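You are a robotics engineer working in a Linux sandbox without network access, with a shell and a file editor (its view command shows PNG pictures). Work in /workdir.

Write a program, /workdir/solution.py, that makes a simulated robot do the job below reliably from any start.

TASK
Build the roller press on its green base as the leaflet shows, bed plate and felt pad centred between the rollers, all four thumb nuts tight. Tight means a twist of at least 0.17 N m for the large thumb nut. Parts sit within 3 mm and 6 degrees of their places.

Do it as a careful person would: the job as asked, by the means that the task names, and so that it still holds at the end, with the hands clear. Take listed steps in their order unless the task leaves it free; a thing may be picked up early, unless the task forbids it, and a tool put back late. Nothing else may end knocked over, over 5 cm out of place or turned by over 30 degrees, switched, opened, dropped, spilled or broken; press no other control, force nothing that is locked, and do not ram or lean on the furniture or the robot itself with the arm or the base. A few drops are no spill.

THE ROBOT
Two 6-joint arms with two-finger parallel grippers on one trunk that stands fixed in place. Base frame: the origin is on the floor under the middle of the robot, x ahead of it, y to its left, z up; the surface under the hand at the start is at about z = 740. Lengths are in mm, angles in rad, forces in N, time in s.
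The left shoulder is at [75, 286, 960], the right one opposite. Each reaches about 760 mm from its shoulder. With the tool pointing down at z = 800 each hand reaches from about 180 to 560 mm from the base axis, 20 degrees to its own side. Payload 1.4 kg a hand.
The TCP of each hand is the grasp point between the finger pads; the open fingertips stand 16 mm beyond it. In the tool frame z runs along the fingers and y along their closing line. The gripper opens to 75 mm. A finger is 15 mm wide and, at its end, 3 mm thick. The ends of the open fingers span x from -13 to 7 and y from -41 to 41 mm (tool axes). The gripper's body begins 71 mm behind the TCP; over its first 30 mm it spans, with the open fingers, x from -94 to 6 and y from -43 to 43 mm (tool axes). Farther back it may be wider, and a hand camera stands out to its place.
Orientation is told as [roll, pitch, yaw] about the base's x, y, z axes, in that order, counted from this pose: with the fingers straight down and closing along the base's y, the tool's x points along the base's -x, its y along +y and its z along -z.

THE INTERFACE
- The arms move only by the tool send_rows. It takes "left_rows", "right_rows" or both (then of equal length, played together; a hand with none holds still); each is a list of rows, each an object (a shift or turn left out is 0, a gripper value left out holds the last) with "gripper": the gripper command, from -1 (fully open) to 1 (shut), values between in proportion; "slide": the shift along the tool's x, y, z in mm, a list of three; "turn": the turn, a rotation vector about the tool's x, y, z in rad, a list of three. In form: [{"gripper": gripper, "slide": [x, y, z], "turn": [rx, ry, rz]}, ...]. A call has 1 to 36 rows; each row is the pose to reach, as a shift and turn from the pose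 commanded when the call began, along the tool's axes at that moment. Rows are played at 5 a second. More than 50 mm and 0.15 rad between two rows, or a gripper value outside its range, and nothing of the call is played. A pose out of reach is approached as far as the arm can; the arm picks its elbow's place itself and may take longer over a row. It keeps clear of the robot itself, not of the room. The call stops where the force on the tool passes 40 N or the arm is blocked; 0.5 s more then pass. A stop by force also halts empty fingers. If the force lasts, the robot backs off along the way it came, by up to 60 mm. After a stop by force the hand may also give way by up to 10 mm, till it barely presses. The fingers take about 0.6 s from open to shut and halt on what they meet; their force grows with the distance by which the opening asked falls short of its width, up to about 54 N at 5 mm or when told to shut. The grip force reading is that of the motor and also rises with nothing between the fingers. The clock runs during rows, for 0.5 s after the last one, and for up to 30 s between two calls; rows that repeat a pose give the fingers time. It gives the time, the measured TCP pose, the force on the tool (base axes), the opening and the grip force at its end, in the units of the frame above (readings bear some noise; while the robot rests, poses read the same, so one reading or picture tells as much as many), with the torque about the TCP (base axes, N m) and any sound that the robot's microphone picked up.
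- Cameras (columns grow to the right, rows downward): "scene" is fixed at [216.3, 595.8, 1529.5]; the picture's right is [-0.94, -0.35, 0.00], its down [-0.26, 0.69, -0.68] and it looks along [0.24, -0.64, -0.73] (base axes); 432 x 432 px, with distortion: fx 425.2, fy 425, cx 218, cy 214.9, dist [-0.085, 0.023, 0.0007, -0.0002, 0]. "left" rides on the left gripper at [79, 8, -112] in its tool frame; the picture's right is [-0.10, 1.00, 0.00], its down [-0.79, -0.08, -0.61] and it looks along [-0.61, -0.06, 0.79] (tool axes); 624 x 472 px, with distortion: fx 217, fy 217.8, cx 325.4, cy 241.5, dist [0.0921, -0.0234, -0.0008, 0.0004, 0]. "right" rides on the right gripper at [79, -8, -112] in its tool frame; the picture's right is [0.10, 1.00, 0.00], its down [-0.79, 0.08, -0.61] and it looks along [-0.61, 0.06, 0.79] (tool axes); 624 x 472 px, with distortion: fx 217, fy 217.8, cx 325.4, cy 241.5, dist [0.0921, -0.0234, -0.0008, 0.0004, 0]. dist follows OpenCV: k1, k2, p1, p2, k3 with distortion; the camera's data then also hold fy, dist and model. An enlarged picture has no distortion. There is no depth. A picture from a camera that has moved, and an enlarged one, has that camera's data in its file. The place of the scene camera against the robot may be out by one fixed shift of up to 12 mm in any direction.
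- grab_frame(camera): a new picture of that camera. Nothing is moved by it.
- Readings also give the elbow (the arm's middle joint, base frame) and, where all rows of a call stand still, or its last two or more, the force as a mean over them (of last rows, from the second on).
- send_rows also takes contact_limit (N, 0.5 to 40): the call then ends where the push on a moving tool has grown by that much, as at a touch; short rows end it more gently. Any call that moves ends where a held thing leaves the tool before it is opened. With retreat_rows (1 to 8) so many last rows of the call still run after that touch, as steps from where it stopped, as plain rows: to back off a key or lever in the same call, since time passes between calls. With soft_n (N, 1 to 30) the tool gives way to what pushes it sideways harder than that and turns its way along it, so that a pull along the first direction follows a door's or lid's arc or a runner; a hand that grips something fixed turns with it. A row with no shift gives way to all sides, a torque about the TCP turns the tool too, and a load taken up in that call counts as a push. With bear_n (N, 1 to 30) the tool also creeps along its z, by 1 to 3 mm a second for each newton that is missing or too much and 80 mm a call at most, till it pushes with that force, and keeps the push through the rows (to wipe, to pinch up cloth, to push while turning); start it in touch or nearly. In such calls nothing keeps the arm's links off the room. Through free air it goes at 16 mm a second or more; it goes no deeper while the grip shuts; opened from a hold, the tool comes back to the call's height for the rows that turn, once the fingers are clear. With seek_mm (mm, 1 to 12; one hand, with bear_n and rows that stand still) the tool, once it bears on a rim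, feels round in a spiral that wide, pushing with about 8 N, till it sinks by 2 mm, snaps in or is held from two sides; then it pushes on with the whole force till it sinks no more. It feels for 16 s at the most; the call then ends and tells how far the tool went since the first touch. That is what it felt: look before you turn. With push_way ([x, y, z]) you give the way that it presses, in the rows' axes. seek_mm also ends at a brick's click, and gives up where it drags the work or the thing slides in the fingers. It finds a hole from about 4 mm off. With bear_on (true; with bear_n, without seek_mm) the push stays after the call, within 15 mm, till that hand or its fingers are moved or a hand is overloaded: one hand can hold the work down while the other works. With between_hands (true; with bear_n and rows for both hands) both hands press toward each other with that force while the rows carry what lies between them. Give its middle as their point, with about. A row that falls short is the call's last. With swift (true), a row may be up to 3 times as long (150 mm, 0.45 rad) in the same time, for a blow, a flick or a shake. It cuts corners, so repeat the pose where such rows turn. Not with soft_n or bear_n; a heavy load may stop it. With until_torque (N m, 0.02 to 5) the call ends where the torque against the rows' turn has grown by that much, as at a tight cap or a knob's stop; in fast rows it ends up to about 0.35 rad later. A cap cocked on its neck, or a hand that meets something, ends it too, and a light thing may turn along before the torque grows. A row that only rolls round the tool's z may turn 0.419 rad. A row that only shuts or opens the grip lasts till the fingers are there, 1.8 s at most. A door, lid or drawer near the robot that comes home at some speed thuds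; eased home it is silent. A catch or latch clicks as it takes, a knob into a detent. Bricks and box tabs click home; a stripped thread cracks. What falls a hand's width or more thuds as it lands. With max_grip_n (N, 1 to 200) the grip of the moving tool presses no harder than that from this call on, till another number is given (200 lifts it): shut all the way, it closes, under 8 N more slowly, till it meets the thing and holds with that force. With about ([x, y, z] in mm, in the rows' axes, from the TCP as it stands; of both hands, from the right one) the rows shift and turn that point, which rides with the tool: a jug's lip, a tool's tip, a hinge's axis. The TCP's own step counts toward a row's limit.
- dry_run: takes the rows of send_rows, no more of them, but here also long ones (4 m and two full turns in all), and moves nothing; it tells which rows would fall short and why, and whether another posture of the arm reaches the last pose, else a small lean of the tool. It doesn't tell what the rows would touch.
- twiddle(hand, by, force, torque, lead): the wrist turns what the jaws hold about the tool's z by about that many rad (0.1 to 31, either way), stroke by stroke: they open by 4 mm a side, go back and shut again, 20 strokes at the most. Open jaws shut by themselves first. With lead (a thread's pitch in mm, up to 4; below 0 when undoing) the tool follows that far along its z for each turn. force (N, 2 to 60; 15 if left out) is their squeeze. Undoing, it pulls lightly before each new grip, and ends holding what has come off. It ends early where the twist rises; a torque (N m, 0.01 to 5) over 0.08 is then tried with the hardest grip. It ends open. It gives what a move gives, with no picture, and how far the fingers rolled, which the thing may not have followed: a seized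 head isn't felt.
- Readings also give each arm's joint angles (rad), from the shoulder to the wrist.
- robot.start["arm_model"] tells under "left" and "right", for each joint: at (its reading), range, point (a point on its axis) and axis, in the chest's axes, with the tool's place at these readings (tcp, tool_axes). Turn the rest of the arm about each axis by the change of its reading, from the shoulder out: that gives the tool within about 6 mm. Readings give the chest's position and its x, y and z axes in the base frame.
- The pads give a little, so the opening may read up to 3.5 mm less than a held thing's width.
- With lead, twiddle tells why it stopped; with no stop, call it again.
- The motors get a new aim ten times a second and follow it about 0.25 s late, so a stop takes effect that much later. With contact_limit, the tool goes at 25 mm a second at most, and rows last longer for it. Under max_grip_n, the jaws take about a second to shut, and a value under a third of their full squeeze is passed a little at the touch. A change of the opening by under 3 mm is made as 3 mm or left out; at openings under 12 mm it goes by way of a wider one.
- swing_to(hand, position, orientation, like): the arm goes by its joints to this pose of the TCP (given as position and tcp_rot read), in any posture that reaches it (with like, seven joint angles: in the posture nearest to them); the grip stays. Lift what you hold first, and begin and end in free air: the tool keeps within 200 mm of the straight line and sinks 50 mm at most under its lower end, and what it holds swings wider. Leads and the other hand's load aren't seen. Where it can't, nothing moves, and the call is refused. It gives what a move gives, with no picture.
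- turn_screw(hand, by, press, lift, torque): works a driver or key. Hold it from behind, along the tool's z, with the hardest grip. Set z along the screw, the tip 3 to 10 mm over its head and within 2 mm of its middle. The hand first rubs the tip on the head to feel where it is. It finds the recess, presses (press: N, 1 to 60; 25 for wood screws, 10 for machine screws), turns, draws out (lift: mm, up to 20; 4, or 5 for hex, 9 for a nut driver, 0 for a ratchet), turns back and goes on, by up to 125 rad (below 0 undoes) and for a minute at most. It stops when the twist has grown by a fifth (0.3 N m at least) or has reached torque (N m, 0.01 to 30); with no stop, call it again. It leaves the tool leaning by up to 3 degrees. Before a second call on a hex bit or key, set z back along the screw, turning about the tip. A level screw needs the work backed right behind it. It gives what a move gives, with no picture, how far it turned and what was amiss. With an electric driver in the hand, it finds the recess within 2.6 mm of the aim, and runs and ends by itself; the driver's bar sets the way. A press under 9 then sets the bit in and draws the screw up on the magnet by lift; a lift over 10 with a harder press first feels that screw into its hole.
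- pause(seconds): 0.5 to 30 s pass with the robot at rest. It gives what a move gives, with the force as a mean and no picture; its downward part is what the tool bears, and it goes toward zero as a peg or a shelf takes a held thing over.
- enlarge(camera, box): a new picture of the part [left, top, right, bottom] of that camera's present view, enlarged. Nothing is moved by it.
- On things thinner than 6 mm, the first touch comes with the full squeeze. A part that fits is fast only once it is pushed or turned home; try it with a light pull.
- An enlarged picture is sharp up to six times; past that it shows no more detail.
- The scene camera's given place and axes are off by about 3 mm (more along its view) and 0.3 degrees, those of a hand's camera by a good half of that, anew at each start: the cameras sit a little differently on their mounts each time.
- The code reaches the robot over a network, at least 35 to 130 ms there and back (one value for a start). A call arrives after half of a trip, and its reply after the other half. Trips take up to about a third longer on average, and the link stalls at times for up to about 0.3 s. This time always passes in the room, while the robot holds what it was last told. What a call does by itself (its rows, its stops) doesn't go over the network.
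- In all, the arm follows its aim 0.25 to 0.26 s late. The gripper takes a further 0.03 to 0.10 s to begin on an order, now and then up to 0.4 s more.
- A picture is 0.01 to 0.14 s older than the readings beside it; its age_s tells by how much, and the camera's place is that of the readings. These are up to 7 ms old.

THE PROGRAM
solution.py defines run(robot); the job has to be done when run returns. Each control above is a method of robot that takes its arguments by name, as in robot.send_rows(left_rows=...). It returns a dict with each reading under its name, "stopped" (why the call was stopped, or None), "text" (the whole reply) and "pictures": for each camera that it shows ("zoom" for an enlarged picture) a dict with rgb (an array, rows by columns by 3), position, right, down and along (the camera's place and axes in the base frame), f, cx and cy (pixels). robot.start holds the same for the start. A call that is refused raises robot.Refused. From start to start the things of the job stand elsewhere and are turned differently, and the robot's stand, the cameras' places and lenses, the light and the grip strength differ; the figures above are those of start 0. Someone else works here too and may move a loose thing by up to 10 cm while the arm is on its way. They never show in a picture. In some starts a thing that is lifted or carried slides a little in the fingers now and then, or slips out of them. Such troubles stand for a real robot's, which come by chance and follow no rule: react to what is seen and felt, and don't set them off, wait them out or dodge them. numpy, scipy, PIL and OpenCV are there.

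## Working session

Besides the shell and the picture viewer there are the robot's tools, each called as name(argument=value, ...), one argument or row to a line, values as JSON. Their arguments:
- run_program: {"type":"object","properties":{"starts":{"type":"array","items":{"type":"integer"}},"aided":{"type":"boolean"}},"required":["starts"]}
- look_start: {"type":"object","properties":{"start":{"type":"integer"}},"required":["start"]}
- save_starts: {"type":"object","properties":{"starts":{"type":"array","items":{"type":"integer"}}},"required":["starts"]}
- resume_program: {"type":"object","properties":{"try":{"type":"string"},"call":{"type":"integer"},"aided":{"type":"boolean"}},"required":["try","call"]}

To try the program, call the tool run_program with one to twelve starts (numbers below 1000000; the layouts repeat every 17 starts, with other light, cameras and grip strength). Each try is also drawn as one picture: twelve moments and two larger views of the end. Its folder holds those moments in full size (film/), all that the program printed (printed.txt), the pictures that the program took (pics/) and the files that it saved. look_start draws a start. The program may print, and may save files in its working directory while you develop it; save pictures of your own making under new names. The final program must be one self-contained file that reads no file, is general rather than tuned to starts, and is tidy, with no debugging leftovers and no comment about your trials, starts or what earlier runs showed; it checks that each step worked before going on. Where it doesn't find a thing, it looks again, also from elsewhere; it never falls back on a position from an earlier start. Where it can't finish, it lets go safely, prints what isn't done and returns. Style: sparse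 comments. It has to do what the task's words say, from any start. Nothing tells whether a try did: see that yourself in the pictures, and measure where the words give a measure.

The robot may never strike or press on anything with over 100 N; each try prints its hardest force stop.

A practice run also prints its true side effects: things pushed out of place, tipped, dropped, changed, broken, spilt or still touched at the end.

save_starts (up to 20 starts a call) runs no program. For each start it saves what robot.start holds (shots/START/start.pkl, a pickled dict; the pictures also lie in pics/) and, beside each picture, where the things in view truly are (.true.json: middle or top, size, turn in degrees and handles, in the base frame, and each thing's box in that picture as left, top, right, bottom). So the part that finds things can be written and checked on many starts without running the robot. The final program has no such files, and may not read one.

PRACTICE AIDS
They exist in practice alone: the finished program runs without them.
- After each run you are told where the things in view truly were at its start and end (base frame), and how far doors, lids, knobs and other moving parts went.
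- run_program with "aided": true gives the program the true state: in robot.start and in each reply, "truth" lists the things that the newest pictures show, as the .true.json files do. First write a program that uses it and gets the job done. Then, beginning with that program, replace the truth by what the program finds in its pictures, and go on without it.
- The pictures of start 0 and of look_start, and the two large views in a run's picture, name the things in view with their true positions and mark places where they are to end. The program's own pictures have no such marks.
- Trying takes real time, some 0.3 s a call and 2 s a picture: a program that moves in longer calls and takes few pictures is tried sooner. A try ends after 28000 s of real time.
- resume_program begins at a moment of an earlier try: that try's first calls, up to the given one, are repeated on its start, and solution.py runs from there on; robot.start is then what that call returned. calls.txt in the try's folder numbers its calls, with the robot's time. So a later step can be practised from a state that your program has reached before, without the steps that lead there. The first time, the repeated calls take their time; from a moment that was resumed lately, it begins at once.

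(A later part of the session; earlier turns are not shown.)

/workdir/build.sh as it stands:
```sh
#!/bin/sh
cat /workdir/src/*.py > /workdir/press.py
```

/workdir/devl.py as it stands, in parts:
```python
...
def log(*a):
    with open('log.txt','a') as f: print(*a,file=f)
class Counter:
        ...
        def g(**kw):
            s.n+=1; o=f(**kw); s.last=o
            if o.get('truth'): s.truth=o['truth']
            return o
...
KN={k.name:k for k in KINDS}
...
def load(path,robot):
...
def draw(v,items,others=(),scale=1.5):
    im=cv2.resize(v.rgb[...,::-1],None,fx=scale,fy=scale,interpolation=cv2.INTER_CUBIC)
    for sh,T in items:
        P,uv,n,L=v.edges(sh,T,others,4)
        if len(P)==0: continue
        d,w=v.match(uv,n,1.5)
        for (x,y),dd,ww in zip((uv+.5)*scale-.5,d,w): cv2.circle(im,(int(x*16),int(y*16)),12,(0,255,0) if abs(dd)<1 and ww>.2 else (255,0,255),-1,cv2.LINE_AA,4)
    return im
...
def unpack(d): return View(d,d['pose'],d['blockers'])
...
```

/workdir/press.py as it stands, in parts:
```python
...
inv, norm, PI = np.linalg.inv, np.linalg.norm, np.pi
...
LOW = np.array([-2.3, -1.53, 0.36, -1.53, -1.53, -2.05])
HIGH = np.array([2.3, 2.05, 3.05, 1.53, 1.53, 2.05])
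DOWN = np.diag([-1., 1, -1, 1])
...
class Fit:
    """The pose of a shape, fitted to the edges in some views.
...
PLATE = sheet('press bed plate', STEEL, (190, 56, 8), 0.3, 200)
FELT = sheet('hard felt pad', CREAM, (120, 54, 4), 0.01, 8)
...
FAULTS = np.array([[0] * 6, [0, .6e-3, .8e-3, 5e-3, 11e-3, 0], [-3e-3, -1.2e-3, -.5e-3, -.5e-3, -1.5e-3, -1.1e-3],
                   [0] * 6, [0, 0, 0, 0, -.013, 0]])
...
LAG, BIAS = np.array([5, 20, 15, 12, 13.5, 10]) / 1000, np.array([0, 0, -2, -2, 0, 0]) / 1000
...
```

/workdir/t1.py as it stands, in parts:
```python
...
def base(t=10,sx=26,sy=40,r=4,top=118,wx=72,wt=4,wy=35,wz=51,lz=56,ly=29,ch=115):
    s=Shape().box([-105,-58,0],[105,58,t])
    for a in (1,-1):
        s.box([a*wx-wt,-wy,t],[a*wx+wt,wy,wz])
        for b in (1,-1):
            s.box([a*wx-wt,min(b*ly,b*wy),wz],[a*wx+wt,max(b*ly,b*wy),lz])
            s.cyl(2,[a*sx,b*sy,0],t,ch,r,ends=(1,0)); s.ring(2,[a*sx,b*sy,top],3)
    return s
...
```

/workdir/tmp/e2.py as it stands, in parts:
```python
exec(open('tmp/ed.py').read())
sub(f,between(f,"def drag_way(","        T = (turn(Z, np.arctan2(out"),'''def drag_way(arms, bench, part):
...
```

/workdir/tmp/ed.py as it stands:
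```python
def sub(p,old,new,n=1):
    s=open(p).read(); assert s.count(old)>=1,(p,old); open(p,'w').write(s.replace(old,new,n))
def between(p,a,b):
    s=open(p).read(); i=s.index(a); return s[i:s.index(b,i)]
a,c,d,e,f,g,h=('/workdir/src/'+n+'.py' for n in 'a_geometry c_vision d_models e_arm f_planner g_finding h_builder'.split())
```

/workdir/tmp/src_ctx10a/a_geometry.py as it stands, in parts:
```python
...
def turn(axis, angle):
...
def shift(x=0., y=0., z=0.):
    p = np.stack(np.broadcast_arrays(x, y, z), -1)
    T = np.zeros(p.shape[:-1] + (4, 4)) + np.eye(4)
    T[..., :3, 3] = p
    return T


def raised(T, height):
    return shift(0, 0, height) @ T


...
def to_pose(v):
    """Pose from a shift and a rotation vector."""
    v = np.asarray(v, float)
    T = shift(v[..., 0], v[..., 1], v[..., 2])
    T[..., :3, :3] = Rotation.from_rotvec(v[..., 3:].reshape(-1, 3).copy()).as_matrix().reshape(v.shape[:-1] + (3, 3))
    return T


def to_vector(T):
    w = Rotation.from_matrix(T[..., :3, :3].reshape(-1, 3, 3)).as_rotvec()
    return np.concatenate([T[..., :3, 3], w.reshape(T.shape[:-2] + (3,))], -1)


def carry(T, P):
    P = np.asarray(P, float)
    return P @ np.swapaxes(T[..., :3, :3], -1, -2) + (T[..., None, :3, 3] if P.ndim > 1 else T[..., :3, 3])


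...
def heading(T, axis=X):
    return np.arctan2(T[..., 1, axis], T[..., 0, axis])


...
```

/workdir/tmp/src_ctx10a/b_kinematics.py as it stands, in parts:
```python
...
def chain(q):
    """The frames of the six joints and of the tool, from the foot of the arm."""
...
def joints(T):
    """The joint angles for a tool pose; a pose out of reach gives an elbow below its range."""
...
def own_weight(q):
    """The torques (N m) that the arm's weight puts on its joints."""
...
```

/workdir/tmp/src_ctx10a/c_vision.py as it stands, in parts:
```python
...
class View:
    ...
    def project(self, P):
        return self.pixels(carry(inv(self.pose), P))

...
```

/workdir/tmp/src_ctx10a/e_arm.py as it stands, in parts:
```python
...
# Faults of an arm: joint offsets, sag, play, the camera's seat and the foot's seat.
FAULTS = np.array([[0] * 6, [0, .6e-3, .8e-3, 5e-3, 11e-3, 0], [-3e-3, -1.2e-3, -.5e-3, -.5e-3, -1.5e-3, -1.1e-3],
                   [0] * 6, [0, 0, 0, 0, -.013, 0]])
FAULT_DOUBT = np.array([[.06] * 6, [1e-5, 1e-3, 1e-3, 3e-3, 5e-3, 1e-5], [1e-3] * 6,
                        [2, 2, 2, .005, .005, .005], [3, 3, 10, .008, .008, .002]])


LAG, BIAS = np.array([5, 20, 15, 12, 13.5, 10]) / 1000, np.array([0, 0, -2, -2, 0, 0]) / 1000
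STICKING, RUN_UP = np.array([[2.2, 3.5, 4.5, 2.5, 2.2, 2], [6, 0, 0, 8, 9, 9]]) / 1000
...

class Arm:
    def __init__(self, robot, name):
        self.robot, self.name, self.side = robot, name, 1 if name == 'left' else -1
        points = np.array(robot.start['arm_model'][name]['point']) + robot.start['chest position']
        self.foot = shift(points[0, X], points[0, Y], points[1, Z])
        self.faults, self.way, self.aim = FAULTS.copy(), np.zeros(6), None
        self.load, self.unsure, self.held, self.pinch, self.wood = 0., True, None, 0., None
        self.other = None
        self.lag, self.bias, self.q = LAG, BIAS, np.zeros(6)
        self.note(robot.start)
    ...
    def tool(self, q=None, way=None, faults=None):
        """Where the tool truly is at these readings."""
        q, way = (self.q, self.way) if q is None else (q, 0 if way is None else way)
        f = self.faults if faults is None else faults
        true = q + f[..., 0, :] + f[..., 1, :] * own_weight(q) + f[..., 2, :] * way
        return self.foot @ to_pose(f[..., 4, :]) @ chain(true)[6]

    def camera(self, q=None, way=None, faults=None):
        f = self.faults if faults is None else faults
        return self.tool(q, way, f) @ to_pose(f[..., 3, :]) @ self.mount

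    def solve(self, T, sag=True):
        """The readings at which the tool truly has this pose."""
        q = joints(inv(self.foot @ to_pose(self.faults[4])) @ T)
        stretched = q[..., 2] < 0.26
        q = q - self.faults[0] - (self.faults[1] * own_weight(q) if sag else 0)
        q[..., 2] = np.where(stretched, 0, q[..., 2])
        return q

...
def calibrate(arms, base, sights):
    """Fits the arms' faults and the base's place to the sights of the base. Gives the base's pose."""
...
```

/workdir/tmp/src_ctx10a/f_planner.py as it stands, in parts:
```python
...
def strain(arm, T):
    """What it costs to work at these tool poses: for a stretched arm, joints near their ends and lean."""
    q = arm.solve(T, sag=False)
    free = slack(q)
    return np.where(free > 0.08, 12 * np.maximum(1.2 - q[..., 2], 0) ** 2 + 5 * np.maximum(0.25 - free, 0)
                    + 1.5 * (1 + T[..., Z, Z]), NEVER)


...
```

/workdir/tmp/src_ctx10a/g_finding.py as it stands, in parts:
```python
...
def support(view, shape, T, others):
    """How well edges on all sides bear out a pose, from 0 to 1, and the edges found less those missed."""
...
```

```bash
cd /workdir && for f in t12 t18 t19 t22; do echo "--- $f"; cat $f.py; done; nproc; free -g; cat runs/044_start11/log.txt | head -5; ls runs | tail -15
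```

```text
--- t12
from devl import *
import json,glob
def pic(f):
    d=json.load(open(f)); d['rgb']=cv2.imread(f[:-5]+'.png')[...,::-1].copy(); return d
def replay(s,run='044',verbose=True):
    b=load(f'runs/{run}_start{s}/s0calibrate.ck',None)
    L=open(f'runs/{run}_start{s}/log.txt').read()
    n0,n1=[int(L.split(f'CHECKPOINT {k} call ')[1].split()[0]) for k in ('s0find_base','s0calibrate')]
    calls=[l.split() for l in open(f'runs/{run}_start{s}/calls.txt')]
    idx=[int(c[0]) for c in calls if c[3]=='enlarge']
    fs=sorted(glob.glob(f'runs/{run}_start{s}/pics/0??_zoom.json'))
    fs=[f for f,i in zip(fs,idx) if n0<i<=n1]
    who=[l.split()[1] for l in L.splitlines() if l.startswith('    calib')]
    sights=[]; prev={a:a.parked() for a in b.arms}
    for k,f in enumerate(fs):
        p=pic(f); arm=b.arms[who[k]=='right']; arm.q=joints(inv(arm.foot)@picture_pose(p)@inv(arm.mount)); arm.way=np.sign(arm.q-prev[arm]); prev[arm]=arm.q
        v=View(p,arm.camera(),[(hand_shape(75),arm.tool(),1.5)])
        fit=max((Fit([v],BASE.shape,T) for T in sweep(v,BASE.shape,b.base.pose,.07*v.f,.04,keep=2)+[b.base.pose]),key=lambda f:f.score)
        if verbose: print(k,arm.name,os.path.basename(f)[:3],'%.2f'%fit.score,round(fit.count),(to_vector(inv(b.base.pose)@fit.pose)*[1,1,1,1e3,1e3,1e3]).round(1),arm.q.round(2),arm.way.astype(int))
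        if fit.score>.62: sights.append(sight(arm,v,fit))
    return b,sights
if __name__=='__main__':
  for s in map(int,sys.argv[1:]):
    b,sights=replay(s)
    for a in b.arms: print(((a.faults-FAULTS)/FAULT_DOUBT).round(1).tolist())
    B,m=calibrate(b.arms,b.base.pose,sights); print(m.round(1),B[:3,3])
--- t18
from t14 import *
E={}
for s in (12,11,8,9,7):
    b,out=sightings(s); L=[]
    for n,arm,q,tool,T,v in out:
        _,k,T,others,tag=pickle.load(open(f'runs/044_start{s}/dbg/{n}.pkl','rb'))
        if (s,arm.name) not in ((12,'left'),(11,'right'),(8,'left'),(9,'left'),(9,'right'),(7,'right')): continue
        if L and L[-1][1]==arm.name and np.abs(L[-1][2]-q).max()<.005: continue
        view=unpack(v); fit=Fit([view],BASE.shape,T,None,others,(3,2,1.5,1.2))
        if fit.score<.6:
            fit=max([Fit([view],BASE.shape,U,[30,30,5,.01,.01,.02],others) for U in search(view,BASE.shape,[T],25,others,1)+scatter(view,BASE.shape,T,np.array([20,20,4,.005,.005,.02]),others)]+[fit],key=lambda f:f.score)
        L.append((n,arm.name,q,inv(view.pose)@fit.pose,sight(arm,view,fit)[4],fit.score,fit.count,fit.pose))
    E[s]=L; print(s,len(L),[(x[0],round(x[5],2)) for x in L if x[5]<.6])
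pickle.dump(E,open('tmp/later044.pkl','wb'))
--- t19
import t16
from t16 import *
E=pickle.load(open('tmp/later044.pkl','rb'))
def m_joint(q,t,cap,p):
    d=joints(shift(*t)@chain(q)[6])-q; f=np.minimum(1,cap/norm(d,p,axis=1)); return q+f[:,None]*d,f
def dls(n,lam,cap):
    # reading = n damped, clipped steps from the motor's angles toward the shifted pose
    def fwd(qm,t,c):
        G=shift(*-t)@chain(qm)[6]; q=qm.copy()
        for _ in range(n):
            F=chain(q); J=jacobian(F)*np.array([1e-3]*3+[1]*3)[:,None]
            e=np.c_[(G-F[6])[:,:3,3]/1e3,to_vector(G@inv(F[6]))[:,3:]]
            d=(np.swapaxes(J,1,2)@np.linalg.solve(J@np.swapaxes(J,1,2)+lam*np.eye(6),e[...,None]))[...,0]
            q=q+d
        d=q-qm
        return qm+d*np.minimum(1,c/norm(d,cap,axis=1))[:,None]
    def m(q,t,c,p):
        qm=m_joint(q,t,.15,2)[0]
        for _ in range(4): qm=qm+q-fwd(qm,t,c)
        return qm,0
    return m
def fit2(s,k,cap,p,first):
    d=D[s]; name,foot,mount,_=d['arms'][k]; B=tpose(d['truth'])@shift(0,0,-59)
    if B[:2,0]@d['base'][:2,0]<0: B=B@turn(Z,PI)
    S=[x[1:]+(0,'c') for x in d['sights'] if x[0]==name]; L=[x for x in E[s] if x[1]==name and x[5]>.5]
    S+=[(x[2],np.zeros(6),x[3],x[4]*.6,int(x[0])>first,x[0]) for x in L]
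    q,way,seen,W,late,ids=(np.array(c) for c in zip(*S))
    sd=SD.copy(); sd[4,:3]=[.5,.5,.5]; f0=t16.fit(s,k,1,.17,2)[0]
    B2=(tool(foot,f0,q,way,1,.17,2)@to_pose(f0[3])@mount@seen)[late>0]; B2=shift(*np.median(B2[:,:2,3],0),BOARD)@turn(Z,np.median(heading(B2))) if len(B2) else B
    def err(z):
        f=F0+sd*z[5:].reshape(6,6)
        P=np.where(late[:,None,None],B2@shift(*10*z[1:3])@turn(Z,.05*z[3]),B@turn(Z,z[0]*.004))
        return to_vector(inv(tool(foot,f,q,way,1,cap+.1*z[4],p)@to_pose(f[3])@mount@seen)@P)
    def r(z): return np.r_[z,(W@err(z)[...,None]).ravel()]
    o=least_squares(r,np.r_[np.zeros(5),((f0-F0)/sd).ravel()],loss='soft_l1',f_scale=3,max_nfev=15)
    m=norm(o.fun[41:].reshape(-1,6),axis=1); e=err(o.x)
    print(s,k,p,'cost',round(2*o.cost),len(m),'cap %.3f'%(cap+.1*o.x[4]),(F0+sd*o.x[5:].reshape(6,6))[5,:3].round(1),[(str(ids[i]),round(float(m[i]),1),e[i,:3].round(1).tolist()) for i in np.argsort(-m)[:4]])
if __name__=='__main__':
  for nm,mo in (('line',motor),('joint',m_joint)):
    t16.motor=mo; print(nm)
    for p,c in ((2,.17),(np.inf,.13)):
        fit2(12,0,c,p,14); fit2(11,1,c,p,0)
--- t22
import t19
from t19 import *
import warnings; warnings.simplefilter('ignore')
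def mk(g):
    def tool(foot,f,q,way,mode,cap,p):
        if p==2: cap=C0
        T=chain(q)[6]; t=f[5,:3]; lo,hi=np.zeros(len(q)),np.ones(len(q))
        G=lambda x:g(joints(shift(*(x[:,None]*t).T)@T)-q,f[0])-cap
        x=hi*.6
        for _ in range(6):
            a=G(x); x=np.clip(x-a/np.maximum((G(x+1e-4)-a)/1e-4,1e-3),0,1)
        q=joints(shift(*(x[:,None]*t).T)@T)
        return foot@to_pose(f[4])@chain(q+f[0]+f[1]*own_weight(q)+f[2]*way)[6]
    return tool
def clipped(n,p):
    def fwd(qm,t,c):
        G=shift(*-t)@chain(qm)[6]; q=qm.copy()
        for _ in range(n):
            F=chain(q); J=jacobian(F)*np.array([1e-3]*3+[1]*3)[:,None]
            e=np.c_[(G-F[6])[:,:3,3]/1e3,to_vector(G@inv(F[6]))[:,3:]]
            d=(np.swapaxes(J,1,2)@np.linalg.solve(J@np.swapaxes(J,1,2)+1e-5*np.eye(6),e[...,None]))[...,0]
            q=q+d*np.minimum(1,c/n/(1e-9+norm(d,p,axis=1)))[:,None]
        return q
    def tool(foot,f,q,way,mode,cap,pp):
        q=fwd(q,-f[5,:3],C0 if pp==2 else cap)
        return foot@to_pose(f[4])@chain(q+f[0]+f[1]*own_weight(q)+f[2]*way)[6]
    return tool
for nm,tl,C0 in (('elbow',mk(lambda d,o:abs(d[:,2])),.15),('2tot',mk(lambda d,o:norm(d+o,axis=1)),.27),('2d',mk(lambda d,o:norm(d,axis=1)),.2),('clip3',clipped(3,np.inf),.15)):
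    t16.tool=t19.tool=tl; print(nm)
    fit2(12,0,C0,0,14); fit2(11,1,C0,0,7); fit2(8,0,C0,0,0)
2
               total        used        free      shared  buff/cache   available
Mem:               3           0           2           0           0           3
Swap:              0           0           0
  swing left False [ -2.8  16.3 -15.2  23.7 -13.1 -25.3]
  swing right False [ 11.1  17.6 -18.2  20.4  19.3  44.9]
STEP find_base  3.1
CHECKPOINT s0find_base call 7
STEP calibrate  7.0
043_start13
043_start14
043_start15
043_start2
044_start0
044_start11
044_start12
044_start14
044_start15
044_start16
044_start2
044_start4
044_start7
044_start8
044_start9
```

```bash
cd /workdir && grep -B4 -A3 DESYNC runs/044_start7/log.txt | cut -c1-200; grep USED runs/044_*/log.txt | tr '\n' ' '; python - <<'E'
import pickle
s=pickle.load(open('shots/0/start.pkl','rb')); print(s['arm_model']['left']['range'], s['arm_model']['right']['range'])
E
grep -c . runs/044_*/calls.txt | tr '\n' ' '; for r in runs/044_*; do grep -c enlarge $r/calls.txt; done | tr '\n' ' ';  for r in runs/044_*; do grep -c grab_frame $r/calls.txt; done | tr '\n' ' '; grep DONE runs/044_*/log.txt
```

```text
   base 0.79 [-1.6  0.8 -1.7] [ 0.006  0.004 -0.002]
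      align [ 1.1 -2.  -1.9  0.2  3.9 -5. ] 1.7 [ -6.  21.  16. -11. -15.  -8.] [-1.  1. -1. -1.  0.  2.]
         step [ 0.   4.4  0.   0.  12.7  5.5]
      align [ 0.6 -1.5 -2.8  2.4 10.2  3.3] 1.5 [-2. 23. -1. -4. 14.  9.] [-1.  1.  4. -1.  0.  2.]
  DESYNC [-53.1 -11.5  24.1   7.4  -7.5 -14.3]
  swing right False [ 3.2  1.7  1.9  0.3  1.3 -2.7]
   base 0.87 [-2.3  1.  -0.4] [ 0.001 -0.001  0.004]
 slid [-55.5 -14.5]
--
CHECKPOINT s18c call 2132
DONE 3725.1
  swing left False [-0.6  0.6  0.5  3.2 -0.9  0.4]
  swing right False [ 0.9 -0.1  2.1  1.9  0.2  0.9]
  DESYNC [-61.1  25.  -15.6 -32.8 134.5  67.2]
  swing right False [  4.3  -2.7   3.6  -1.3 -14.9  -4.6]
FINAL 15 [(np.float64(1.1), 'plain ste', [0.0, 1.0, -0.5], 9), (np.float64(1.0), 'white spa', [1.0, 0.0, 0.0], 0), (np.float64(1.0), 'white spa', [1.0, 0.0, 0.0], 0)]
USED 281 s 309 MB
runs/044_start0/log.txt:USED 223 s 307 MB runs/044_start11/log.txt:USED 278 s 324 MB runs/044_start12/log.txt:USED 322 s 303 MB runs/044_start14/log.txt:USED 249 s 312 MB runs/044_start15/log.txt:USED 332 s 305 MB runs/044_start16/log.txt:USED 234 s 311 MB runs/044_start2/log.txt:USED 212 s 308 MB runs/044_start4/log.txt:USED 236 s 315 MB runs/044_start7/log.txt:USED 281 s 309 MB runs/044_start8/log.txt:USED 253 s 312 MB runs/044_start9/log.txt:USED 246 s 311 MB [[-2.58309, 3.01942], [-1.53589, 2.05949], [0.0, 0.0], [0.03491, 3.05433], [-1.53589, 1.53589], [0.03491, 3.10669], [-2.05949, 2.05949]] [[-2.58309, 3.01942], [-1.53589, 2.05949], [0.0, 0.0], [0.03491, 3.05433], [-1.53589, 1.53589], [0.03491, 3.10669], [-2.05949, 2.05949]]
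runs/044_start0/calls.txt:1368 runs/044_start11/calls.txt:738 runs/044_start12/calls.txt:1244 runs/044_start14/calls.txt:1223 runs/044_start15/calls.txt:1871 runs/044_start16/calls.txt:1225 runs/044_start2/calls.txt:1169 runs/044_start4/calls.txt:1742 runs/044_start7/calls.txt:2143 runs/044_start8/calls.txt:1148 runs/044_start9/calls.txt:1156 211 270 300 217 249 220 190 207 209 193 199 62 23 70 62 59 68 55 60 69 58 58 runs/044_start0/log.txt:DONE 2547.6
runs/044_start14/log.txt:DONE 2352.8
runs/044_start15/log.txt:DONE 3325.4
runs/044_start16/log.txt:DONE 2250.1
runs/044_start2/log.txt:DONE 2101.4
runs/044_start4/log.txt:DONE 3114.3
runs/044_start7/log.txt:DONE 3725.1
runs/044_start8/log.txt:DONE 2235.2
runs/044_start9/log.txt:DONE 2148.1
```

```bash
cd /workdir && python - <<'E'
exec(open('tmp/ed.py').read())
sub(e,between(e,"FAULTS = np.array","LAG, BIAS"),'''FAULTS = np.array([[0] * 6, [0, .6e-3, .8e-3, 5e-3, 11e-3, 0], [-3e-3, -1.2e-3, -.5e-3, -.5e-3, -1.5e-3, -1.1e-3],
                   [0] * 6, [0, 0, 0, 0, -.0148, 0]])
FAULT_DOUBT = np.array([[.015, .015, .015, .06, .045, .06], [1e-5, 1e-3, 1e-3, 3e-3, 5e-3, 1e-5], [1e-3] * 6,
                        [2, 2, 2, .005, .005, .005], [2.5, 2.5, 4, .005, .007, .002]])
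HOME = joints(shift(250, 0, 50) @ DOWN)
''')
sub(e,'''class Arm:
''','''def drift(q, faults):
    """The shift that makes up for the joint offsets in the home posture; a stretched arm has only a part of it."""
    whole = faults[..., 4, :3] + (chain(HOME)[6] - chain(HOME + faults[..., 0, :])[6])[..., :3, 3]
    bend = np.maximum(q[..., 2] - 0.24, 0)
    azimuth, pitch = q[..., 0], q[..., 1] + bend / 2
    out = (whole[..., X] * np.cos(azimuth) + whole[..., Y] * np.sin(azimuth)) * np.sin(pitch) + whole[..., Z] * np.cos(pitch)
    room = 516 * np.abs(np.cos(np.maximum(bend - np.where(out > 0, 0.172, -0.15), 0) / 2) - np.cos(bend / 2))
    return shift(*np.moveaxis(whole * np.minimum(1, room / (np.abs(out) + 1e-9))[..., None], -1, 0))


class Arm:
''')
sub(e,"return self.foot @ to_pose(f[..., 4, :]) @ chain(true)[6]","return self.foot @ to_pose(f[..., 4, :] * TURN_ONLY) @ drift(true, f) @ chain(true)[6]")
sub(e,"HOME = joints(shift(250, 0, 50) @ DOWN)","HOME, TURN_ONLY = joints(shift(250, 0, 50) @ DOWN), np.arange(6) > 2")
sub(e,'''        q = joints(inv(self.foot @ to_pose(self.faults[4])) @ T)
        stretched = q[..., 2] < 0.26
        q = q - self.faults[0] - (self.faults[1] * own_weight(q) if sag else 0)
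''','''        T = inv(self.foot @ to_pose(self.faults[4] * TURN_ONLY)) @ T
        true = q = joints(T)
        for _ in range(4 if exact else 1):
            q = joints(inv(drift(q, self.faults)) @ T)
        stretched = np.minimum(q, true)[..., 2] < 0.26
        q = q - self.faults[0] - (self.faults[1] * own_weight(q) if exact else 0)
''')
sub(e,"def solve(self, T, sag=True)","def solve(self, T, exact=True)")
sub(f,"sag=False","exact=False",9)
E
grep -n "sag=" src/*.py; ./build.sh; cat > t24.py <<'E'
from devl import *
D=pickle.load(open('tmp/calib044.pkl','rb'))
E=pickle.load(open('tmp/later044.pkl','rb'))
for s,d in D.items():
    b=load(f'runs/044_start{s}/s0find_base.ck',None)
    A={a.name:a for a in b.arms}
    for a in b.arms: a.faults=FAULTS.copy()
    S=[(A[x[0]],)+x[1:] for x in d['sights']]; B=b.base.pose; t0=time.time(); pre=[]
    for n in range(1,len(S)+1):
        a,q,way,seen,W=S[n-1]
        pre.append(int(norm(carry(inv(a.camera(q,way))@B,[0,0,30.])[:2]-carry(seen,[0,0,30.])[:2])))
        B,m=calibrate(b.arms,B,S[:n])
    t=d['truth']
    print(s,'old',(d['base'][:2,3]-t['centre'][:2]).round(1),'new',(B[:2,3]-t['centre'][:2]).round(1),round((np.degrees(heading(B))-t['yaw']+90)%180-90,1),m.max().round(1),m.mean().round(1),[round(float(np.abs((a.faults-FAULTS)/FAULT_DOUBT).max()),1) for a in b.arms],'%.1fs'%(time.time()-t0),pre)
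    if s in E:
        o=[]
        for n,name,q,seen,W,sc,cnt,_ in E[s]:
            if sc>.6: o.append((n,name[0],round(q[2],2),*to_vector(inv(B)@A[name].camera(q)@seen)[:3].round().astype(int).tolist()))
        if s in (12,11): print('    ',' '.join('%s%s/%.2f:%d,%d,%d'%x for x in o))
    a=b.arms[0]; q=np.random.uniform(LOW+.1,HIGH-.1,(20000,6)); q[:,2]=np.random.uniform(.45,2,20000); T=a.tool(q); ok=(T[:,2,2]<-.45)&(T[:,2,3]>740)&(T[:,2,3]<1000)&(T[:,0,3]>250)
    r=a.solve(T[ok]); g=r[:,2]>0; e=norm((a.tool(r[g])-T[ok][g])[:,:3,3],axis=1); print('      roundtrip',ok.sum(),g.mean().round(3),np.percentile(e,[50,99,100]).round(2))
E
python t24.py
```

```text
0 old [-0.6  6.6] new [-0.7  0. ] -0.1 2.9 1.4 [0.9, 1.0] 0.4s [9, 3, 1, 2, 1, 0, 0, 1, 0, 2, 5, 1, 0, 0, 0, 0, 0, 0]
      roundtrip 723 0.999 [0.08 0.44 0.66]
2 old [ 1.2 13.3] new [-1.1  0.2] -0.0 2.2 1.3 [1.6, 1.1] 0.4s [10, 4, 1, 1, 0, 0, 0, 0, 0, 7, 2, 3, 0, 0, 0, 0, 0, 0]
      roundtrip 665 1.0 [0.09 0.13 0.84]
12 old [-15.   17.8] new [ 2.2 -2.8] -0.2 3.7 1.7 [1.7, 0.9] 0.5s [21, 2, 1, 3, 0, 1, 0, 0, 2, 3, 4, 2, 1, 0, 0, 0, 0, 1]
     014l/1.10:1,0,0 016l/1.42:-11,113,0 020l/0.93:-13,115,1 022l/0.88:-12,113,1 024l/0.90:-12,112,1 026l/0.86:-12,112,1 028l/0.86:-11,114,1 030l/0.88:-12,114,1 034l/1.10:-12,114,0 035l/1.10:-12,114,0 049l/1.60:-12,112,0 050l/1.58:-13,113,0 058l/0.92:-11,112,2 060l/1.77:-13,113,0 061l/1.19:-13,114,0 069l/0.91:-11,112,2 071l/0.98:-13,115,1 086l/2.14:-12,112,-1 088l/2.16:-12,111,0 089l/2.13:-12,111,0 091l/1.31:-12,112,-1 093l/1.26:-13,113,0 112l/1.87:-13,113,-1 113l/1.92:-12,111,0 129l/2.00:-14,112,0 131l/2.01:-13,109,2 133l/2.00:-14,109,2 135l/2.00:-14,110,2 137l/2.01:-14,110,2 139l/2.00:-14,109,2 143l/1.79:-12,111,0 144l/1.78:-12,110,1 149l/1.51:-12,112,-1 150l/1.50:-13,112,0 155l/1.24:-10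,113,0 156l/1.24:-10,112,0 161l/1.33:-11,112,0 162l/1.30:-11,111,0 164l/1.17:-11,112,-1 170l/1.03:-12,114,0 172l/1.05:-12,113,0 174l/1.05:-11,113,0 176l/1.07:-12,112,-1 177l/1.04:-12,113,0 179l/0.95:-11,113,-1 185l/1.92:-13,112,-1 187l/1.93:-13,111,0 196l/1.96:-13,112,0 200l/1.69:-12,111,-1 201l/1.69:-13,111,-1 206l/1.12:-12,113,0 207l/1.06:-12,113,1
      roundtrip 706 0.997 [0.35 0.99 1.55]
14 old [-0.9  6.5] new [-1.  -0.2] 0.1 2.3 1.3 [1.7, 1.5] 0.5s [5, 5, 0, 2, 0, 0, 0, 1, 0, 3, 3, 1, 0, 1, 1, 0, 0, 0]
      roundtrip 617 1.0 [0.07 0.11 0.12]
16 old [-4.  13.2] new [-1.1  0.1] 0.1 2.2 1.2 [1.5, 2.5] 0.4s [14, 5, 1, 1, 1, 0, 0, 0, 0, 9, 5, 3, 0, 0, 0, 0, 0, 0]
      roundtrip 689 0.997 [0.11 0.53 0.88]
15 old [-5.6  7.7] new [-1.4  0.4] -0.3 2.9 1.5 [1.5, 0.8] 0.4s [8, 6, 1, 0, 1, 0, 1, 0, 0, 6, 2, 2, 0, 0, 0, 0, 0, 0]
      roundtrip 710 0.996 [0.14 0.52 0.61]
4 old [-1.2 -4.1] new [-0.  -0.3] -0.0 2.7 2.0 [1.3, 1.0] 0.4s [2, 5, 0, 0, 1, 1, 0, 1, 1, 6, 2, 1, 1, 0, 0, 1, 0, 0]
      roundtrip 653 1.0 [0.01 0.03 0.03]
7 old [5.5 6.3] new [-0.1  0.8] 0.3 3.3 1.6 [1.2, 1.5] 0.4s [7, 4, 2, 1, 2, 0, 1, 0, 1, 16, 2, 2, 1, 0, 1, 1, 0, 0]
      roundtrip 601 1.0 [0.03 0.06 0.07]
8 old [  9.1 -16.7] new [-0.   1.3] -0.4 3.4 1.9 [1.8, 2.1] 0.4s [16, 1, 1, 1, 1, 2, 0, 0, 1, 13, 2, 1, 3, 0, 0, 0, 0, 1]
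      roundtrip 633 0.995 [0.19 1.51 8.94]
9 old [-11.4  -1.7] new [-0.6 -0.7] -0.0 4.4 1.7 [1.4, 2.0] 0.4s [11, 5, 2, 1, 1, 1, 1, 0, 0, 11, 1, 5, 0, 0, 0, 0, 1, 1]
      roundtrip 736 0.999 [0.18 0.48 0.97]
11 old [ 9.3 11.6] new [-2.7 -1.2] 0.1 10.5 2.5 [1.8, 1.9] 0.4s [15, 2, 3, 2, 1, 0, 0, 0, 2, 20, 3, 1, 2, 1, 5, 0, 0, 1]
     003r/0.66:4,-1,3 007r/1.77:-1,1,0 038r/1.48:1,55,0 040r/1.46:2,55,1 042r/1.47:2,55,1 043r/1.43:1,56,0 053r/1.27:2,55,0 054r/1.24:2,53,0 066r/1.01:4,57,1 067r/1.05:5,56,2
      roundtrip 640 0.997 [0.04 0.06 0.61]
```

```bash
cd /workdir && cat > t25.py <<'E'
from devl import *
D=pickle.load(open('tmp/calib044.pkl','rb'))
for s in (11,12,8):
    d=D[s]; b=load(f'runs/044_start{s}/s0find_base.ck',None)
    A={a.name:a for a in b.arms}
    for a in b.arms: a.faults=FAULTS.copy()
    S=[(A[x[0]],)+x[1:] for x in d['sights']]; B=b.base.pose
    for n in range(1,len(S)+1): B,m=calibrate(b.arms,B,S[:n])
    for (a,q,way,seen,W),mm in zip(S,m):
        t=drift(q,a.faults); dq=joints(t@chain(q)[6])-q
        if np.abs(dq).max()>.1: print(s,a.name[0],round(mm,1),q.round(2),t[:3,3].round(),(dq*1e3).round(),round(norm(dq),2),(to_vector(inv(B)@a.camera(q,way)@seen)*[1,1,1,1e3,1e3,1e3]).round(1))
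E
python t25.py
```

```text
11 r 2.3 [ 0.69  0.64  1.21  0.6  -0.09 -0.24] [-29.  -2.   5.] [  38. -102.  143.  -44.   24.   29.] 0.19 [-0.3  0.2 -0.1  1.5 -2.2 -2. ]
11 r 4.0 [ 0.27  0.52  1.5   1.06 -0.54  1.79] [-29.  -2.   5.] [  17. -114.  150.  -46.    1.   20.] 0.2 [-1.1  0.2  0.2  1.7  0.1 -1.9]
11 r 3.5 [ 0.45  0.7   1.18  0.84 -0.9  -0.49] [-24.  -1.   4.] [  21. -106.  160.  -78.    9.   30.] 0.21 [ 0.5  0.4  0.1 -1.8 -0.4  3.8]
11 r 3.1 [ 0.16  0.7   1.33  0.76 -0.74  1.35] [-24.  -1.   4.] [   6. -100.  150.  -55.    2.    8.] 0.19 [ 0.4 -0.6  0.   1.5  0.1  1.4]
12 l 1.2 [-0.15  0.51  1.22  0.89  0.13 -0.11] [26.  2. -6.] [  13.  120. -164.   45.    6.   11.] 0.21 [-0.2 -0.1 -0.4 -0.1 -0.1 -1. ]
12 l 1.4 [-0.22 -0.12  2.43 -0.18  0.   -1.59] [26.  2. -6.] [ 26. 112. -76. -36.  22.  14.] 0.14 [-0.1  0.2  0.2  0.1 -0.8 -1.2]
12 l 1.6 [-0.01  0.33  1.59  1.08  0.3  -1.72] [26.  2. -6.] [   6.  105. -122.   19.    1.    7.] 0.16 [ 0.3 -0.   0.3  0.7 -0.7  0.5]
12 l 2.3 [ 0.15  0.28  2.    0.19  0.66 -1.48] [26.  2. -6.] [  -4.   99. -109.    7.   -3.   -4.] 0.15 [-0.   0.1 -0.3  3.1 -0.5 -1.3]
12 l 2.5 [0.   0.49 1.29 0.86 0.81 0.  ] [26.  2. -6.] [   5.  119. -161.   46.    2.    6.] 0.21 [-0.5 -0.2 -0.5  0.4  0.3 -1.2]
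12 l 2.5 [-0.18  0.67  1.14  0.83  0.56  0.19] [23.  2. -5.] [  12.  117. -179.   68.    6.   13.] 0.22 [-0.1 -0.1  0.6  0.3  1.5  0.4]
8 l 1.9 [-0.39  0.62  1.16  0.88  0.2   0.21] [-17.   8.  -3.] [  2. -83. 142. -59.   1.   2.] 0.17 [-0.2 -0.1  0.1  1.5  2.3 -0.3]
8 l 3.1 [-1.06  0.6   1.2   1.19 -0.77 -0.94] [-17.   8.  -3.] [-26. -58. 101. -19.  -3. -35.] 0.13 [-0.3 -0.3 -0.7 -0.4 -1.5 -0.7]
8 l 1.7 [-0.03  0.56  1.4   1.22  0.41 -1.17] [-17.   8.  -3.] [ 19. -63. 108. -37.  -1.  21.] 0.13 [ 0.3  0.3 -0.1 -0.4  0.1  0.1]
8 l 2.1 [-0.34  0.33  1.41  1.    0.62  1.53] [-17.   8.  -3.] [  5. -74. 107. -30.   2.   6.] 0.13 [-0.2  0.2  0.3  0.2  2.5  0.4]
```

```bash
cd /workdir && cat nuts.py; python nuts.py '044_start1[56]' | cut -c1-330; grep -A45 'STEP tighten' runs/044_start2/log.txt | grep -v align | grep -v step | head -40 | cut -c1-150
```

```text
import sys,re,glob
for d in sorted(glob.glob('runs/'+sys.argv[1])):
    L=open(d+'/log.txt').read(); g=re.findall(r'gripped 1[34]\.\d ([\d.]+)',L)
    print('==',d,g[:2])
    for blk in L.split('STEP ')[1:]:
        if blk.startswith('tighten'):
            o=[]
            for l in blk.splitlines():
                w=l.split()
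                if w[0]=='strokes': o.append(w[1][0]+w[3]+'°')
                if w[0]=='base': o.append('B'+re.sub(r'\s+',' ',l[l.index('['):l.index(']')+1]))
                if w[0]=='stroke':
                    if o[-1][0]=='<': o.pop()
                    o.append('<%.0f>'%float(w[1]))
                if w[0]=='pull': o.append('%d'%round(100*float(w[-3][:-1]))+"'"*(w[-1]=='200'))
            print(' ',' '.join(o)[:int(sys.argv[2]) if len(sys.argv)>2 else 130])
== runs/044_start15 ['54.0', '53.9']
  B[ 0.3 -0.5 0.5] l8° <38> 28' 56' 42'
  B[ 0.1 -0.4 -0. ] l8° <38> 29' 16' <40> 16' <40> 19' <41> 16' <42> 21' 16' <43> 15' <44> 18' <45> 12' <46> 17' <46> 14' <47> 15' <
  B[-0.9 -1.4 0.4] l8° <60> 12' <61> 16' <62> 15' <63> 17' <63> 14' <64> 18' <65> 17' <66> 18' <67> 13' <67> 18' <68> 11' <69> 15' <
  B[-1.2 -1.3 0.7] l0° <39> 35 26' 49' 43'
  B[ 0.5 -0.2 0.1] l0° <39> 32' 30' 34' 36'
  B[-0.7 -0.7 0.3] l8° 17' <40> 45' 42'
  B[ 0.1 -2.1 0.3] l8° 31' 49'
  B[-1.3 -1.5 0.7] l0° 18' <42> 45' 50'
  B[-1.1 -1.6 0.8] l0° 21' 34' 36'
== runs/044_start16 ['50.2', '50.4']
  B[-0.5 -3.7 0.6] l8° <38> 51 51
  B[ 0.9 0. -0.5] l8° <38> -6' <39> 24' 39' 41'
  B[ 1. 1.1 -0.2] l0° <39> 49 43
  B[ 1.1 1.5 -0.4] l0° <39> 41 41
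  B[-1.3 -2.9 0.4] l8° 23' 44' 49'
  B[ 1.4 -0.9 -0.6] l8° 45 43
  B[ 0.9 0.3 -0.2] l0° 16' <41> 38' 41'
  B[ 1.5 -0.2 0.1] l0° 24' 30' 31' 33'
STEP tighten  1067.0
   base 0.77 [ 0.4 -1.  -0. ] [-0.    -0.002  0.   ]
 strokes left 3.53 8
    stroke 3.53 3.26 [-0.7  0.6  3.7] [0.01, 0.15, 0.05]
    stroke 7.07 0.64 [0.9 2.1 2.9] [0.0, -0.02, 0.07]
    stroke 10.6 -1.62 [1.7 3.  4.1] [-0.02, 0.05, 0.06]
    stroke 14.14 0.22 [1.7 2.7 2.6] [-0.01, -0.03, 0.06]
    stroke 17.67 -0.03 [1.6 2.3 2.8] [-0.04, 0.04, 0.06]
    stroke 21.21 0.32 [1.9 2.6 1.4] [-0.04, 0.02, 0.03]
    stroke 24.74 0.55 [1.7 2.8 1. ] [-0.05, 0.07, 0.09]
    stroke 28.27 0.06 [ 1.3  2.5 -0.4] [0.02, 0.11, 0.06]
    stroke 31.81 -0.7 [2.1 2.7 0.1] [-0.23, -0.14, 0.09]
    stroke 35.34 0.62 [ 1.2  2.2 -2.6] [0.02, 0.17, 0.06]
  STOPPED stopped in row 11 (left hand): the torque grew by the amount asked; th [-0.6  0.9  0.9  1.2  0.1  0.9] []
    stroke 38.09 -0.26 [ 0.2  2.7 -1.7] [0.02, 0.08, -0.32]
    pull -0.31 [-3.5 -4.2  5.1] [0.06, 0.01, 0.06] 0 200
  STOPPED stopped in row 4 (left hand): the torque grew by the amount asked; the [-0.6  0.9  0.9  1.3 -0.1 -1.5] []
    stroke 38.88 -1.28 [-5.6 -8.3  5.5] [-0.06, 0.03, -0.02]
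  STOPPED stopped in row 7 (left hand): the held thing left the tool; the comman [-0.5  0.9  0.9  1.3 -0.2 -1.4] []
    pull -0.82 [12.8 16.1  1.8] [0.0, -0.03, -0.07] 0 200
  STOPPED stopped in row 3 (left hand): the torque grew by the amount asked; the [-0.6  0.9  0.9  1.3 -0.1 -1.5] []
    stroke 39.66 2.8 [ 2.2  2.4 -3.7] [-0.13, -0.06, -0.17]
    pull -2.22 [ 2.6  1.1 -1. ] [0.11, 0.0, 0.62] 1 200
    pull -0.95 [1.6 0.2 0.5] [0.04, -0.03, 0.65] 2 200
     TRUTH tight [ 26.  42. 107.] 34.0 0
CHECKPOINT s15t call 686
STEP deliver large thumb nut 1230.9
 plan 1.24 [460.9 345.6 756. ] l w23/47 10°/1.45>10°/1.34 d7
  swing left False [-0.2 -3.3 11.3  7.7  1.9  2. ]
   refit 0.87 0.79 [-3.1  1.1 -0. ] [ 0.001 -0.001 -0.001]
   gripped 22.6 54.8 [ 1.  -0.2 -0.2] [-0.001 -0.     0.004]
   held 0.8 [0.186 0.035 0.091] [ 0.     0.003 -0.   ] 22.6
--
STEP tighten  1270.8
   base 0.76 [ 0.3 -0.6 -0.7] [ 0. -0. -0.]
 strokes left 3.53 8
    stroke 3.53 3.48 [-0.1  0.8  4. ] [-0.12, -0.03, 0.07]
    stroke 7.07 -0.66 [1.9 2.3 4.4] [-0.06, -0.03, 0.08]
    stroke 10.6 -0.69 [1.9 2.4 4. ] [0.04, 0.08, 0.12]
    stroke 14.14 -0.98 [1.8 2.9 3.5] [-0.07, 0.01, 0.05]
```

```bash
cd /workdir && python - <<'E'
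import re,glob,numpy as np
for d in sorted(glob.glob('runs/044_*')):
    L=open(d+'/log.txt').read().splitlines(); o=[];n=0
    for i,l in enumerate(L):
        w=l.split()
        if w and w[0] in('pull','stroke'):
            v=np.array(l[l.index('[')+1:l.index(']')].split(),float); n+=1
            if np.linalg.norm(v[:2])>5.3: o.append((w[0][0],i,v.tolist()))
    print(d,n,o[:8],len(o),sum('left the tool' in l for l in L))
E
grep -n "until_torque" runs/044_start2/calls.txt | sed -n 10,14p | cut -c1-250; grep -h STOPPED runs/044_*/log.txt | sed 's/row [0-9]*//; s/(.* hand)//' | cut -c1-50 | sort | uniq -c
```

```text
runs/044_start0 106 [('s', 1042, [4.7, 3.4, 3.7]), ('s', 1043, [4.7, 3.5, 2.5]), ('s', 1045, [4.7, 3.4, 1.9]), ('s', 1047, [4.5, 3.2, 0.0]), ('p', 1051, [-4.6, -4.5, 0.3]), ('p', 1143, [-6.5, 5.0, -1.8]), ('p', 1144, [-6.6, 4.8, -0.0]), ('p', 1145, [-6.5, 4.8, -1.1])] 29 0
runs/044_start11 0 [] 0 0
runs/044_start12 0 [] 0 0
runs/044_start14 68 [('p', 1102, [-6.6, 2.6, -0.7])] 1 0
runs/044_start15 223 [('p', 1321, [4.6, 6.4, 2.0]), ('p', 1322, [4.7, 6.2, 0.7])] 2 1
runs/044_start16 68 [] 0 0
runs/044_start2 100 [('p', 653, [-3.5, -4.2, 5.1]), ('s', 655, [-5.6, -8.3, 5.5]), ('p', 657, [12.8, 16.1, 1.8]), ('p', 791, [7.1, 3.8, -0.7]), ('p', 792, [6.9, 3.4, 0.2]), ('p', 876, [-5.5, 3.9, 0.8]), ('p', 885, [-5.2, 3.7, 0.8])] 7 1
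runs/044_start4 227 [('p', 784, [3.9, 3.7, -1.6]), ('p', 817, [4.1, 3.8, -1.7]), ('s', 1005, [4.5, 3.4, 3.0]), ('s', 1006, [5.2, 4.1, 3.5]), ('s', 1007, [5.7, 4.5, 2.7]), ('s', 1008, [5.2, 4.3, 2.2]), ('s', 1009, [5.4, 4.0, 2.0]), ('s', 1010, [5.1, 4.0, 0.7])] 18 0
runs/044_start7 289 [('p', 1149, [3.6, 3.9, -0.7]), ('p', 1442, [4.3, 5.0, -1.2])] 2 0
runs/044_start8 90 [('s', 703, [-4.8, -2.8, 3.7]), ('s', 706, [-4.8, -2.8, 3.4]), ('s', 707, [-5.0, -3.4, 2.2]), ('s', 712, [-4.5, -2.9, 1.7]), ('s', 716, [-2.1, -5.1, -0.6])] 5 0
runs/044_start9 79 [('p', 737, [-5.9, -6.2, -4.6]), ('p', 819, [-4.7, -5.8, 0.1]), ('p', 982, [-5.5, 2.9, -1.5])] 3 1
      1   STOPPED a pose was out of reach [-0.4  0.6  1.7 
      1   STOPPED a pose was out of reach [-0.5  0.5  1.9 
      1   STOPPED a pose was out of reach [-0.5  0.8  1.1 
      1   STOPPED a pose was out of reach [0.7 1.  0.7 1.1
      3   STOPPED stopped in  : the held thing left the to
    261   STOPPED stopped in  : the torque grew by the amo
```

```bash
cd /workdir && cat t23.py; cat t14.py; grep -n "TRUTH centre\|  sheet\|STEP centre\| adjust" runs/044_start12/log.txt | cut -c1-120 | head -60
```

```text
from devl import *
import glob
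def cases(pat):
    for f in sorted(glob.glob(f'runs/{pat}/dbg/*.pkl')):
        v,k,T,others,tag=pickle.load(open(f,'rb'))
        if tag=='base': B=T
        if tag=='verify' and KN[k] not in SHEETS:
            kind=KN[k]; seat=min((F@raised(s,THREAD*(kind is NUT))@tw for kk,s in STEPS if kk is kind for F in HALF_TURN for tw in kind.twins[:1]),key=lambda s:norm((B@s-T)[:3,3])+norm((B@s-T)[:3,:3]))
            yield f,unpack(v),kind,B,seat,others
if __name__=='__main__':
  for f,view,kind,B,seat,others in cases(sys.argv[1]):
    if kind not in BARS: continue
    T=B@seat; doubt=np.array([1.5,1.5,1.5,.03,.03,.03]); t0=time.time()
    f0=best_fit(view,kind.shape,[T],doubt,others)
    poses=[raised(T,h)@turn(Y,t) for h in (4,8,12,16) for t in (-.13,0,.13)]
    fs=[Fit([view],kind.shape,U,[1,1,3,.03,.06,.02],others,(5,3,2,1.2)) for U in poses]
    f1=max(fs,key=lambda f:support(view,kind.shape,f.pose,others)[0])
    d=to_vector(inv(T)@f1.pose)
    print(f[9:-4],kind.name[:5],'%.2f %.2f'%(f0.score,support(view,kind.shape,f0.pose,others)[0]),round(f0.count),'| %.2f %.2f'%(f1.score,support(view,kind.shape,f1.pose,others)[0]),d[:3].round(1),d[4].round(2),'***'*int(d[2]>3))
from devl import *
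import glob
def sightings(s,run='044'):
    b=load(f'runs/{run}_start{s}/s0d.ck',None); out=[]
    for f in sorted(glob.glob(f'runs/{run}_start{s}/dbg/*.pkl')):
        v,k,T,others,tag=pickle.load(open(f,'rb'))
        if tag!='base': continue
        tool=v['blockers'][0][1]
        arm=min(b.arms,key=lambda a:norm(to_vector(inv(tool@to_pose(a.faults[3])@a.mount)@v['pose'])))
        out.append((os.path.basename(f)[:3],arm,arm.solve(tool),tool,T,v))
    return b,out
if __name__=='__main__':
    b,out=sightings(int(sys.argv[1]))
    M=np.median([o[4][:3,3] for o in out],0); H=np.median([heading(o[4]) for o in out])
    for n,arm,q,tool,T,v in out:
        if arm.name[0]==sys.argv[2]:
            F=arm.foot@np.array(chain(q+arm.faults[0]))
            print(n,(T[:3,3]-M).round(1),round(1e3*(heading(T)-H)),q.round(2),'tool',tool[:3,3].round(),'err',(tool-arm.foot@chain(q)[6])[:3,3].round(),round(norm((tool-arm.foot@chain(q)[6])[:3,3])),'pitch %.2f'%q[1:4].sum())
410:STEP centre  793.5
413:  sheet [ 0.9  4.4 59. ] -0.06
414:     TRUTH centre [ 1.1 -5.  62. ] 4.0 2
415: adjust 5.94 l w56/75 20°/1.90>20°/1.90 @[434.  94. 808.]
429:  sheet [-1.4 -0.3 59. ] -0.02
430:     TRUTH centre [ 2. -1. 62.] 1.0 6
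472:STEP centre  891.3
476:  sheet [ 0.2  0.7 65. ] -0.02
477:     TRUTH centre [ 0. -1. 68.] 1.0 6
479:  sheet [-1.3 -0.4 59. ] -0.02
480:     TRUTH centre [ 2. -1. 62.] 1.0 6
1033:STEP centre  1770.7
1036:  sheet [-0.9 -0.4 65. ] 0.01
1037:     TRUTH centre [ 0. -1. 68.] 0.0 3
1039:  sheet [-1.2 -0.7 59. ] -0.0
1040:     TRUTH centre [ 2.  0. 62.] 1.0 3
```

```bash
cd /workdir && cat > t26.py <<'E'
from devl import *
import glob,re
for d in sorted(glob.glob('runs/'+sys.argv[1])):
    L=open(d+'/log.txt').read().splitlines()
    M=[(L[i+1].startswith('  sheet'),L[i+2]) for i,l in enumerate(L) if l.startswith('   measure')]; j=-1; o=[]
    for f in sorted(glob.glob(d+'/dbg/*.pkl')):
        v,k,T,others,tag=pickle.load(open(f,'rb'))
        if tag=='base': B=T
        if tag=='verify':
            j+=1
            if KN[k] is FELT: break
            if KN[k] is PLATE and M[j][0]:
                view=unpack(v); place=inv(B)@T
                starts=[raised(T,2.6)@turn(X,s*.092) for s in (1,-1)]
                fs=[Fit([view],PLATE.shape,U,[22,8,.05,.001,.001,.1],others,(5,3,2,1.5,1.2)) for U in [T]+starts]
                fr=Fit([view],PLATE.shape,T,[22,8,3,.1,.03,.1],others,(5,3,2,1.5,1.2)); e=to_vector(inv(T)@fr.pose)
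                print(d[5:],f[-7:-4],M[j][1][18:].replace('  ',' '),'edge %.1f'%(abs(place[1,3])+72*abs(place[1,0])),['%.2f'%support(view,PLATE.shape,x.pose,others)[0] for x in fs],'free z %.1f roll %.3f pitch %.3f'%tuple(e[2:5]),'***'*(' 6' in M[j][1].split('[')[-1].split(']')[0][-5:]))
E
python t26.py '04[34]_*'
```

```text
044_start0 052 [ 1. 0. 59.] 0.0 0 edge 1.3 ['0.50', '0.49', '0.40'] free z -3.2 roll 0.004 pitch 0.008 
044_start0 055 [ 3. 0. 59.] -1.0 0 edge 1.1 ['0.45', '0.47', '0.52'] free z -3.8 roll -0.071 pitch 0.031 
044_start0 058 [ 0. 1. 59.] 0.0 0 edge 0.9 ['0.63', '0.51', '0.31'] free z -2.1 roll 0.010 pitch 0.005 
044_start11 046 [ 3. 1. 59.] 0.0 0 edge 1.0 ['0.62', '0.40', '0.33'] free z -1.3 roll 0.023 pitch 0.008 
044_start11 049 [-1. 1. 59.] 1.0 0 edge 0.9 ['0.78', '0.52', '0.52'] free z -1.1 roll 0.002 pitch -0.002 
044_start12 059 [ 1.1 -5. 62. ] 4.0 2 edge 8.9 ['0.54', '0.55', '0.64'] free z 1.4 roll 0.002 pitch 0.025 ***
044_start12 062 [ 2. -1. 62.] 1.0 6 edge 1.6 ['0.51', '0.46', '0.55'] free z -6.1 roll 0.058 pitch 0.004 ***
044_start14 046 [ 4. -1.1 62. ] 1.0 2 edge 2.8 ['0.56', '0.60', '0.57'] free z 0.9 roll -0.007 pitch -0.028 ***
044_start14 049 [-1. -1. 59.] -1.0 0 edge 0.8 ['0.59', '0.60', '0.60'] free z -1.5 roll 0.001 pitch 0.002 
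044_start15 034 [-3.  0.4 59. ] -180.0 0 edge 1.3 ['0.39', '0.45', '0.50'] free z -5.7 roll -0.078 pitch 0.007 
044_start15 037 [ 0. 0. 59.] -180.0 0 edge 0.5 ['0.47', '0.43', '0.35'] free z -1.8 roll 0.021 pitch 0.010 
044_start16 057 [-3. -1. 62.] 1.0 6 edge 1.6 ['0.65', '0.60', '0.53'] free z 1.1 roll 0.108 pitch -0.001 ***
044_start16 060 [ 1. 1. 59.] 0.0 0 edge 0.6 ['0.75', '0.51', '0.52'] free z -1.3 roll 0.002 pitch 0.022 
044_start2 045 [ 1. 0. 59.] 1.0 0 edge 1.3 ['0.53', '0.44', '0.35'] free z -1.4 roll -0.015 pitch -0.007 
044_start4 040 [-1.  0.3 59. ] 0.0 0 edge 1.0 ['0.47', '0.43', '0.44'] free z -2.0 roll -0.001 pitch -0.014 
044_start7 030 [ 2. -0. 59.] 0.0 0 edge 1.2 ['0.48', '0.45', '0.49'] free z -1.7 roll 0.015 pitch 0.001 
044_start7 033 [ 0. 0. 59.] 0.0 0 edge 1.0 ['0.87', '0.52', '0.50'] free z -1.0 roll -0.001 pitch 0.018 
044_start8 038 [ 4. -1. 59.] 0.0 0 edge 0.9 ['0.40', '0.46', '0.53'] free z -4.5 roll -0.075 pitch 0.014 
044_start8 041 [-1. -1. 59.] 0.0 0 edge 0.9 ['0.61', '0.60', '0.42'] free z -1.5 roll -0.002 pitch 0.000 
044_start9 045 [ 1. -0. 59.] 0.0 0 edge 0.8 ['0.69', '0.46', '0.46'] free z -1.1 roll 0.004 pitch -0.002 
```

```bash
cd /workdir && cat > t27.py <<'E'
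from devl import *
ims=[]
for f in ('12/dbg/062','15/dbg/034','8/dbg/038','16/dbg/057'):
    v,k,T,others,tag=pickle.load(open(f'runs/044_start{f}.pkl','rb')); view=unpack(v)
    x,y=np.meshgrid(np.arange(-110,110,.3),np.arange(-45,45,.3)); P=carry(T,np.c_[x.ravel(),y.ravel(),0*x.ravel()+4])
    uv=view.project(P).astype(np.float32).reshape(x.shape+(2,)); im=cv2.remap(view.rgb[...,::-1].copy(),uv,None,cv2.INTER_CUBIC)
    im2=cv2.remap(draw(view,[(PLATE.shape,T)],others,2),uv*2+.5,None,cv2.INTER_CUBIC); print(carry(inv(T),view.eye).round(),view.f)
    ims.append(np.hstack([im,im2]))
cv2.imwrite('tmp/m.png',np.vstack(ims))
E
python t27.py
```

```text
[ 15. -46. 294.] 473.1
[ 31.  48. 253.] 541.0
[ 47.  48. 260.] 588.4
[ -4.   1. 277.] 476.4
```

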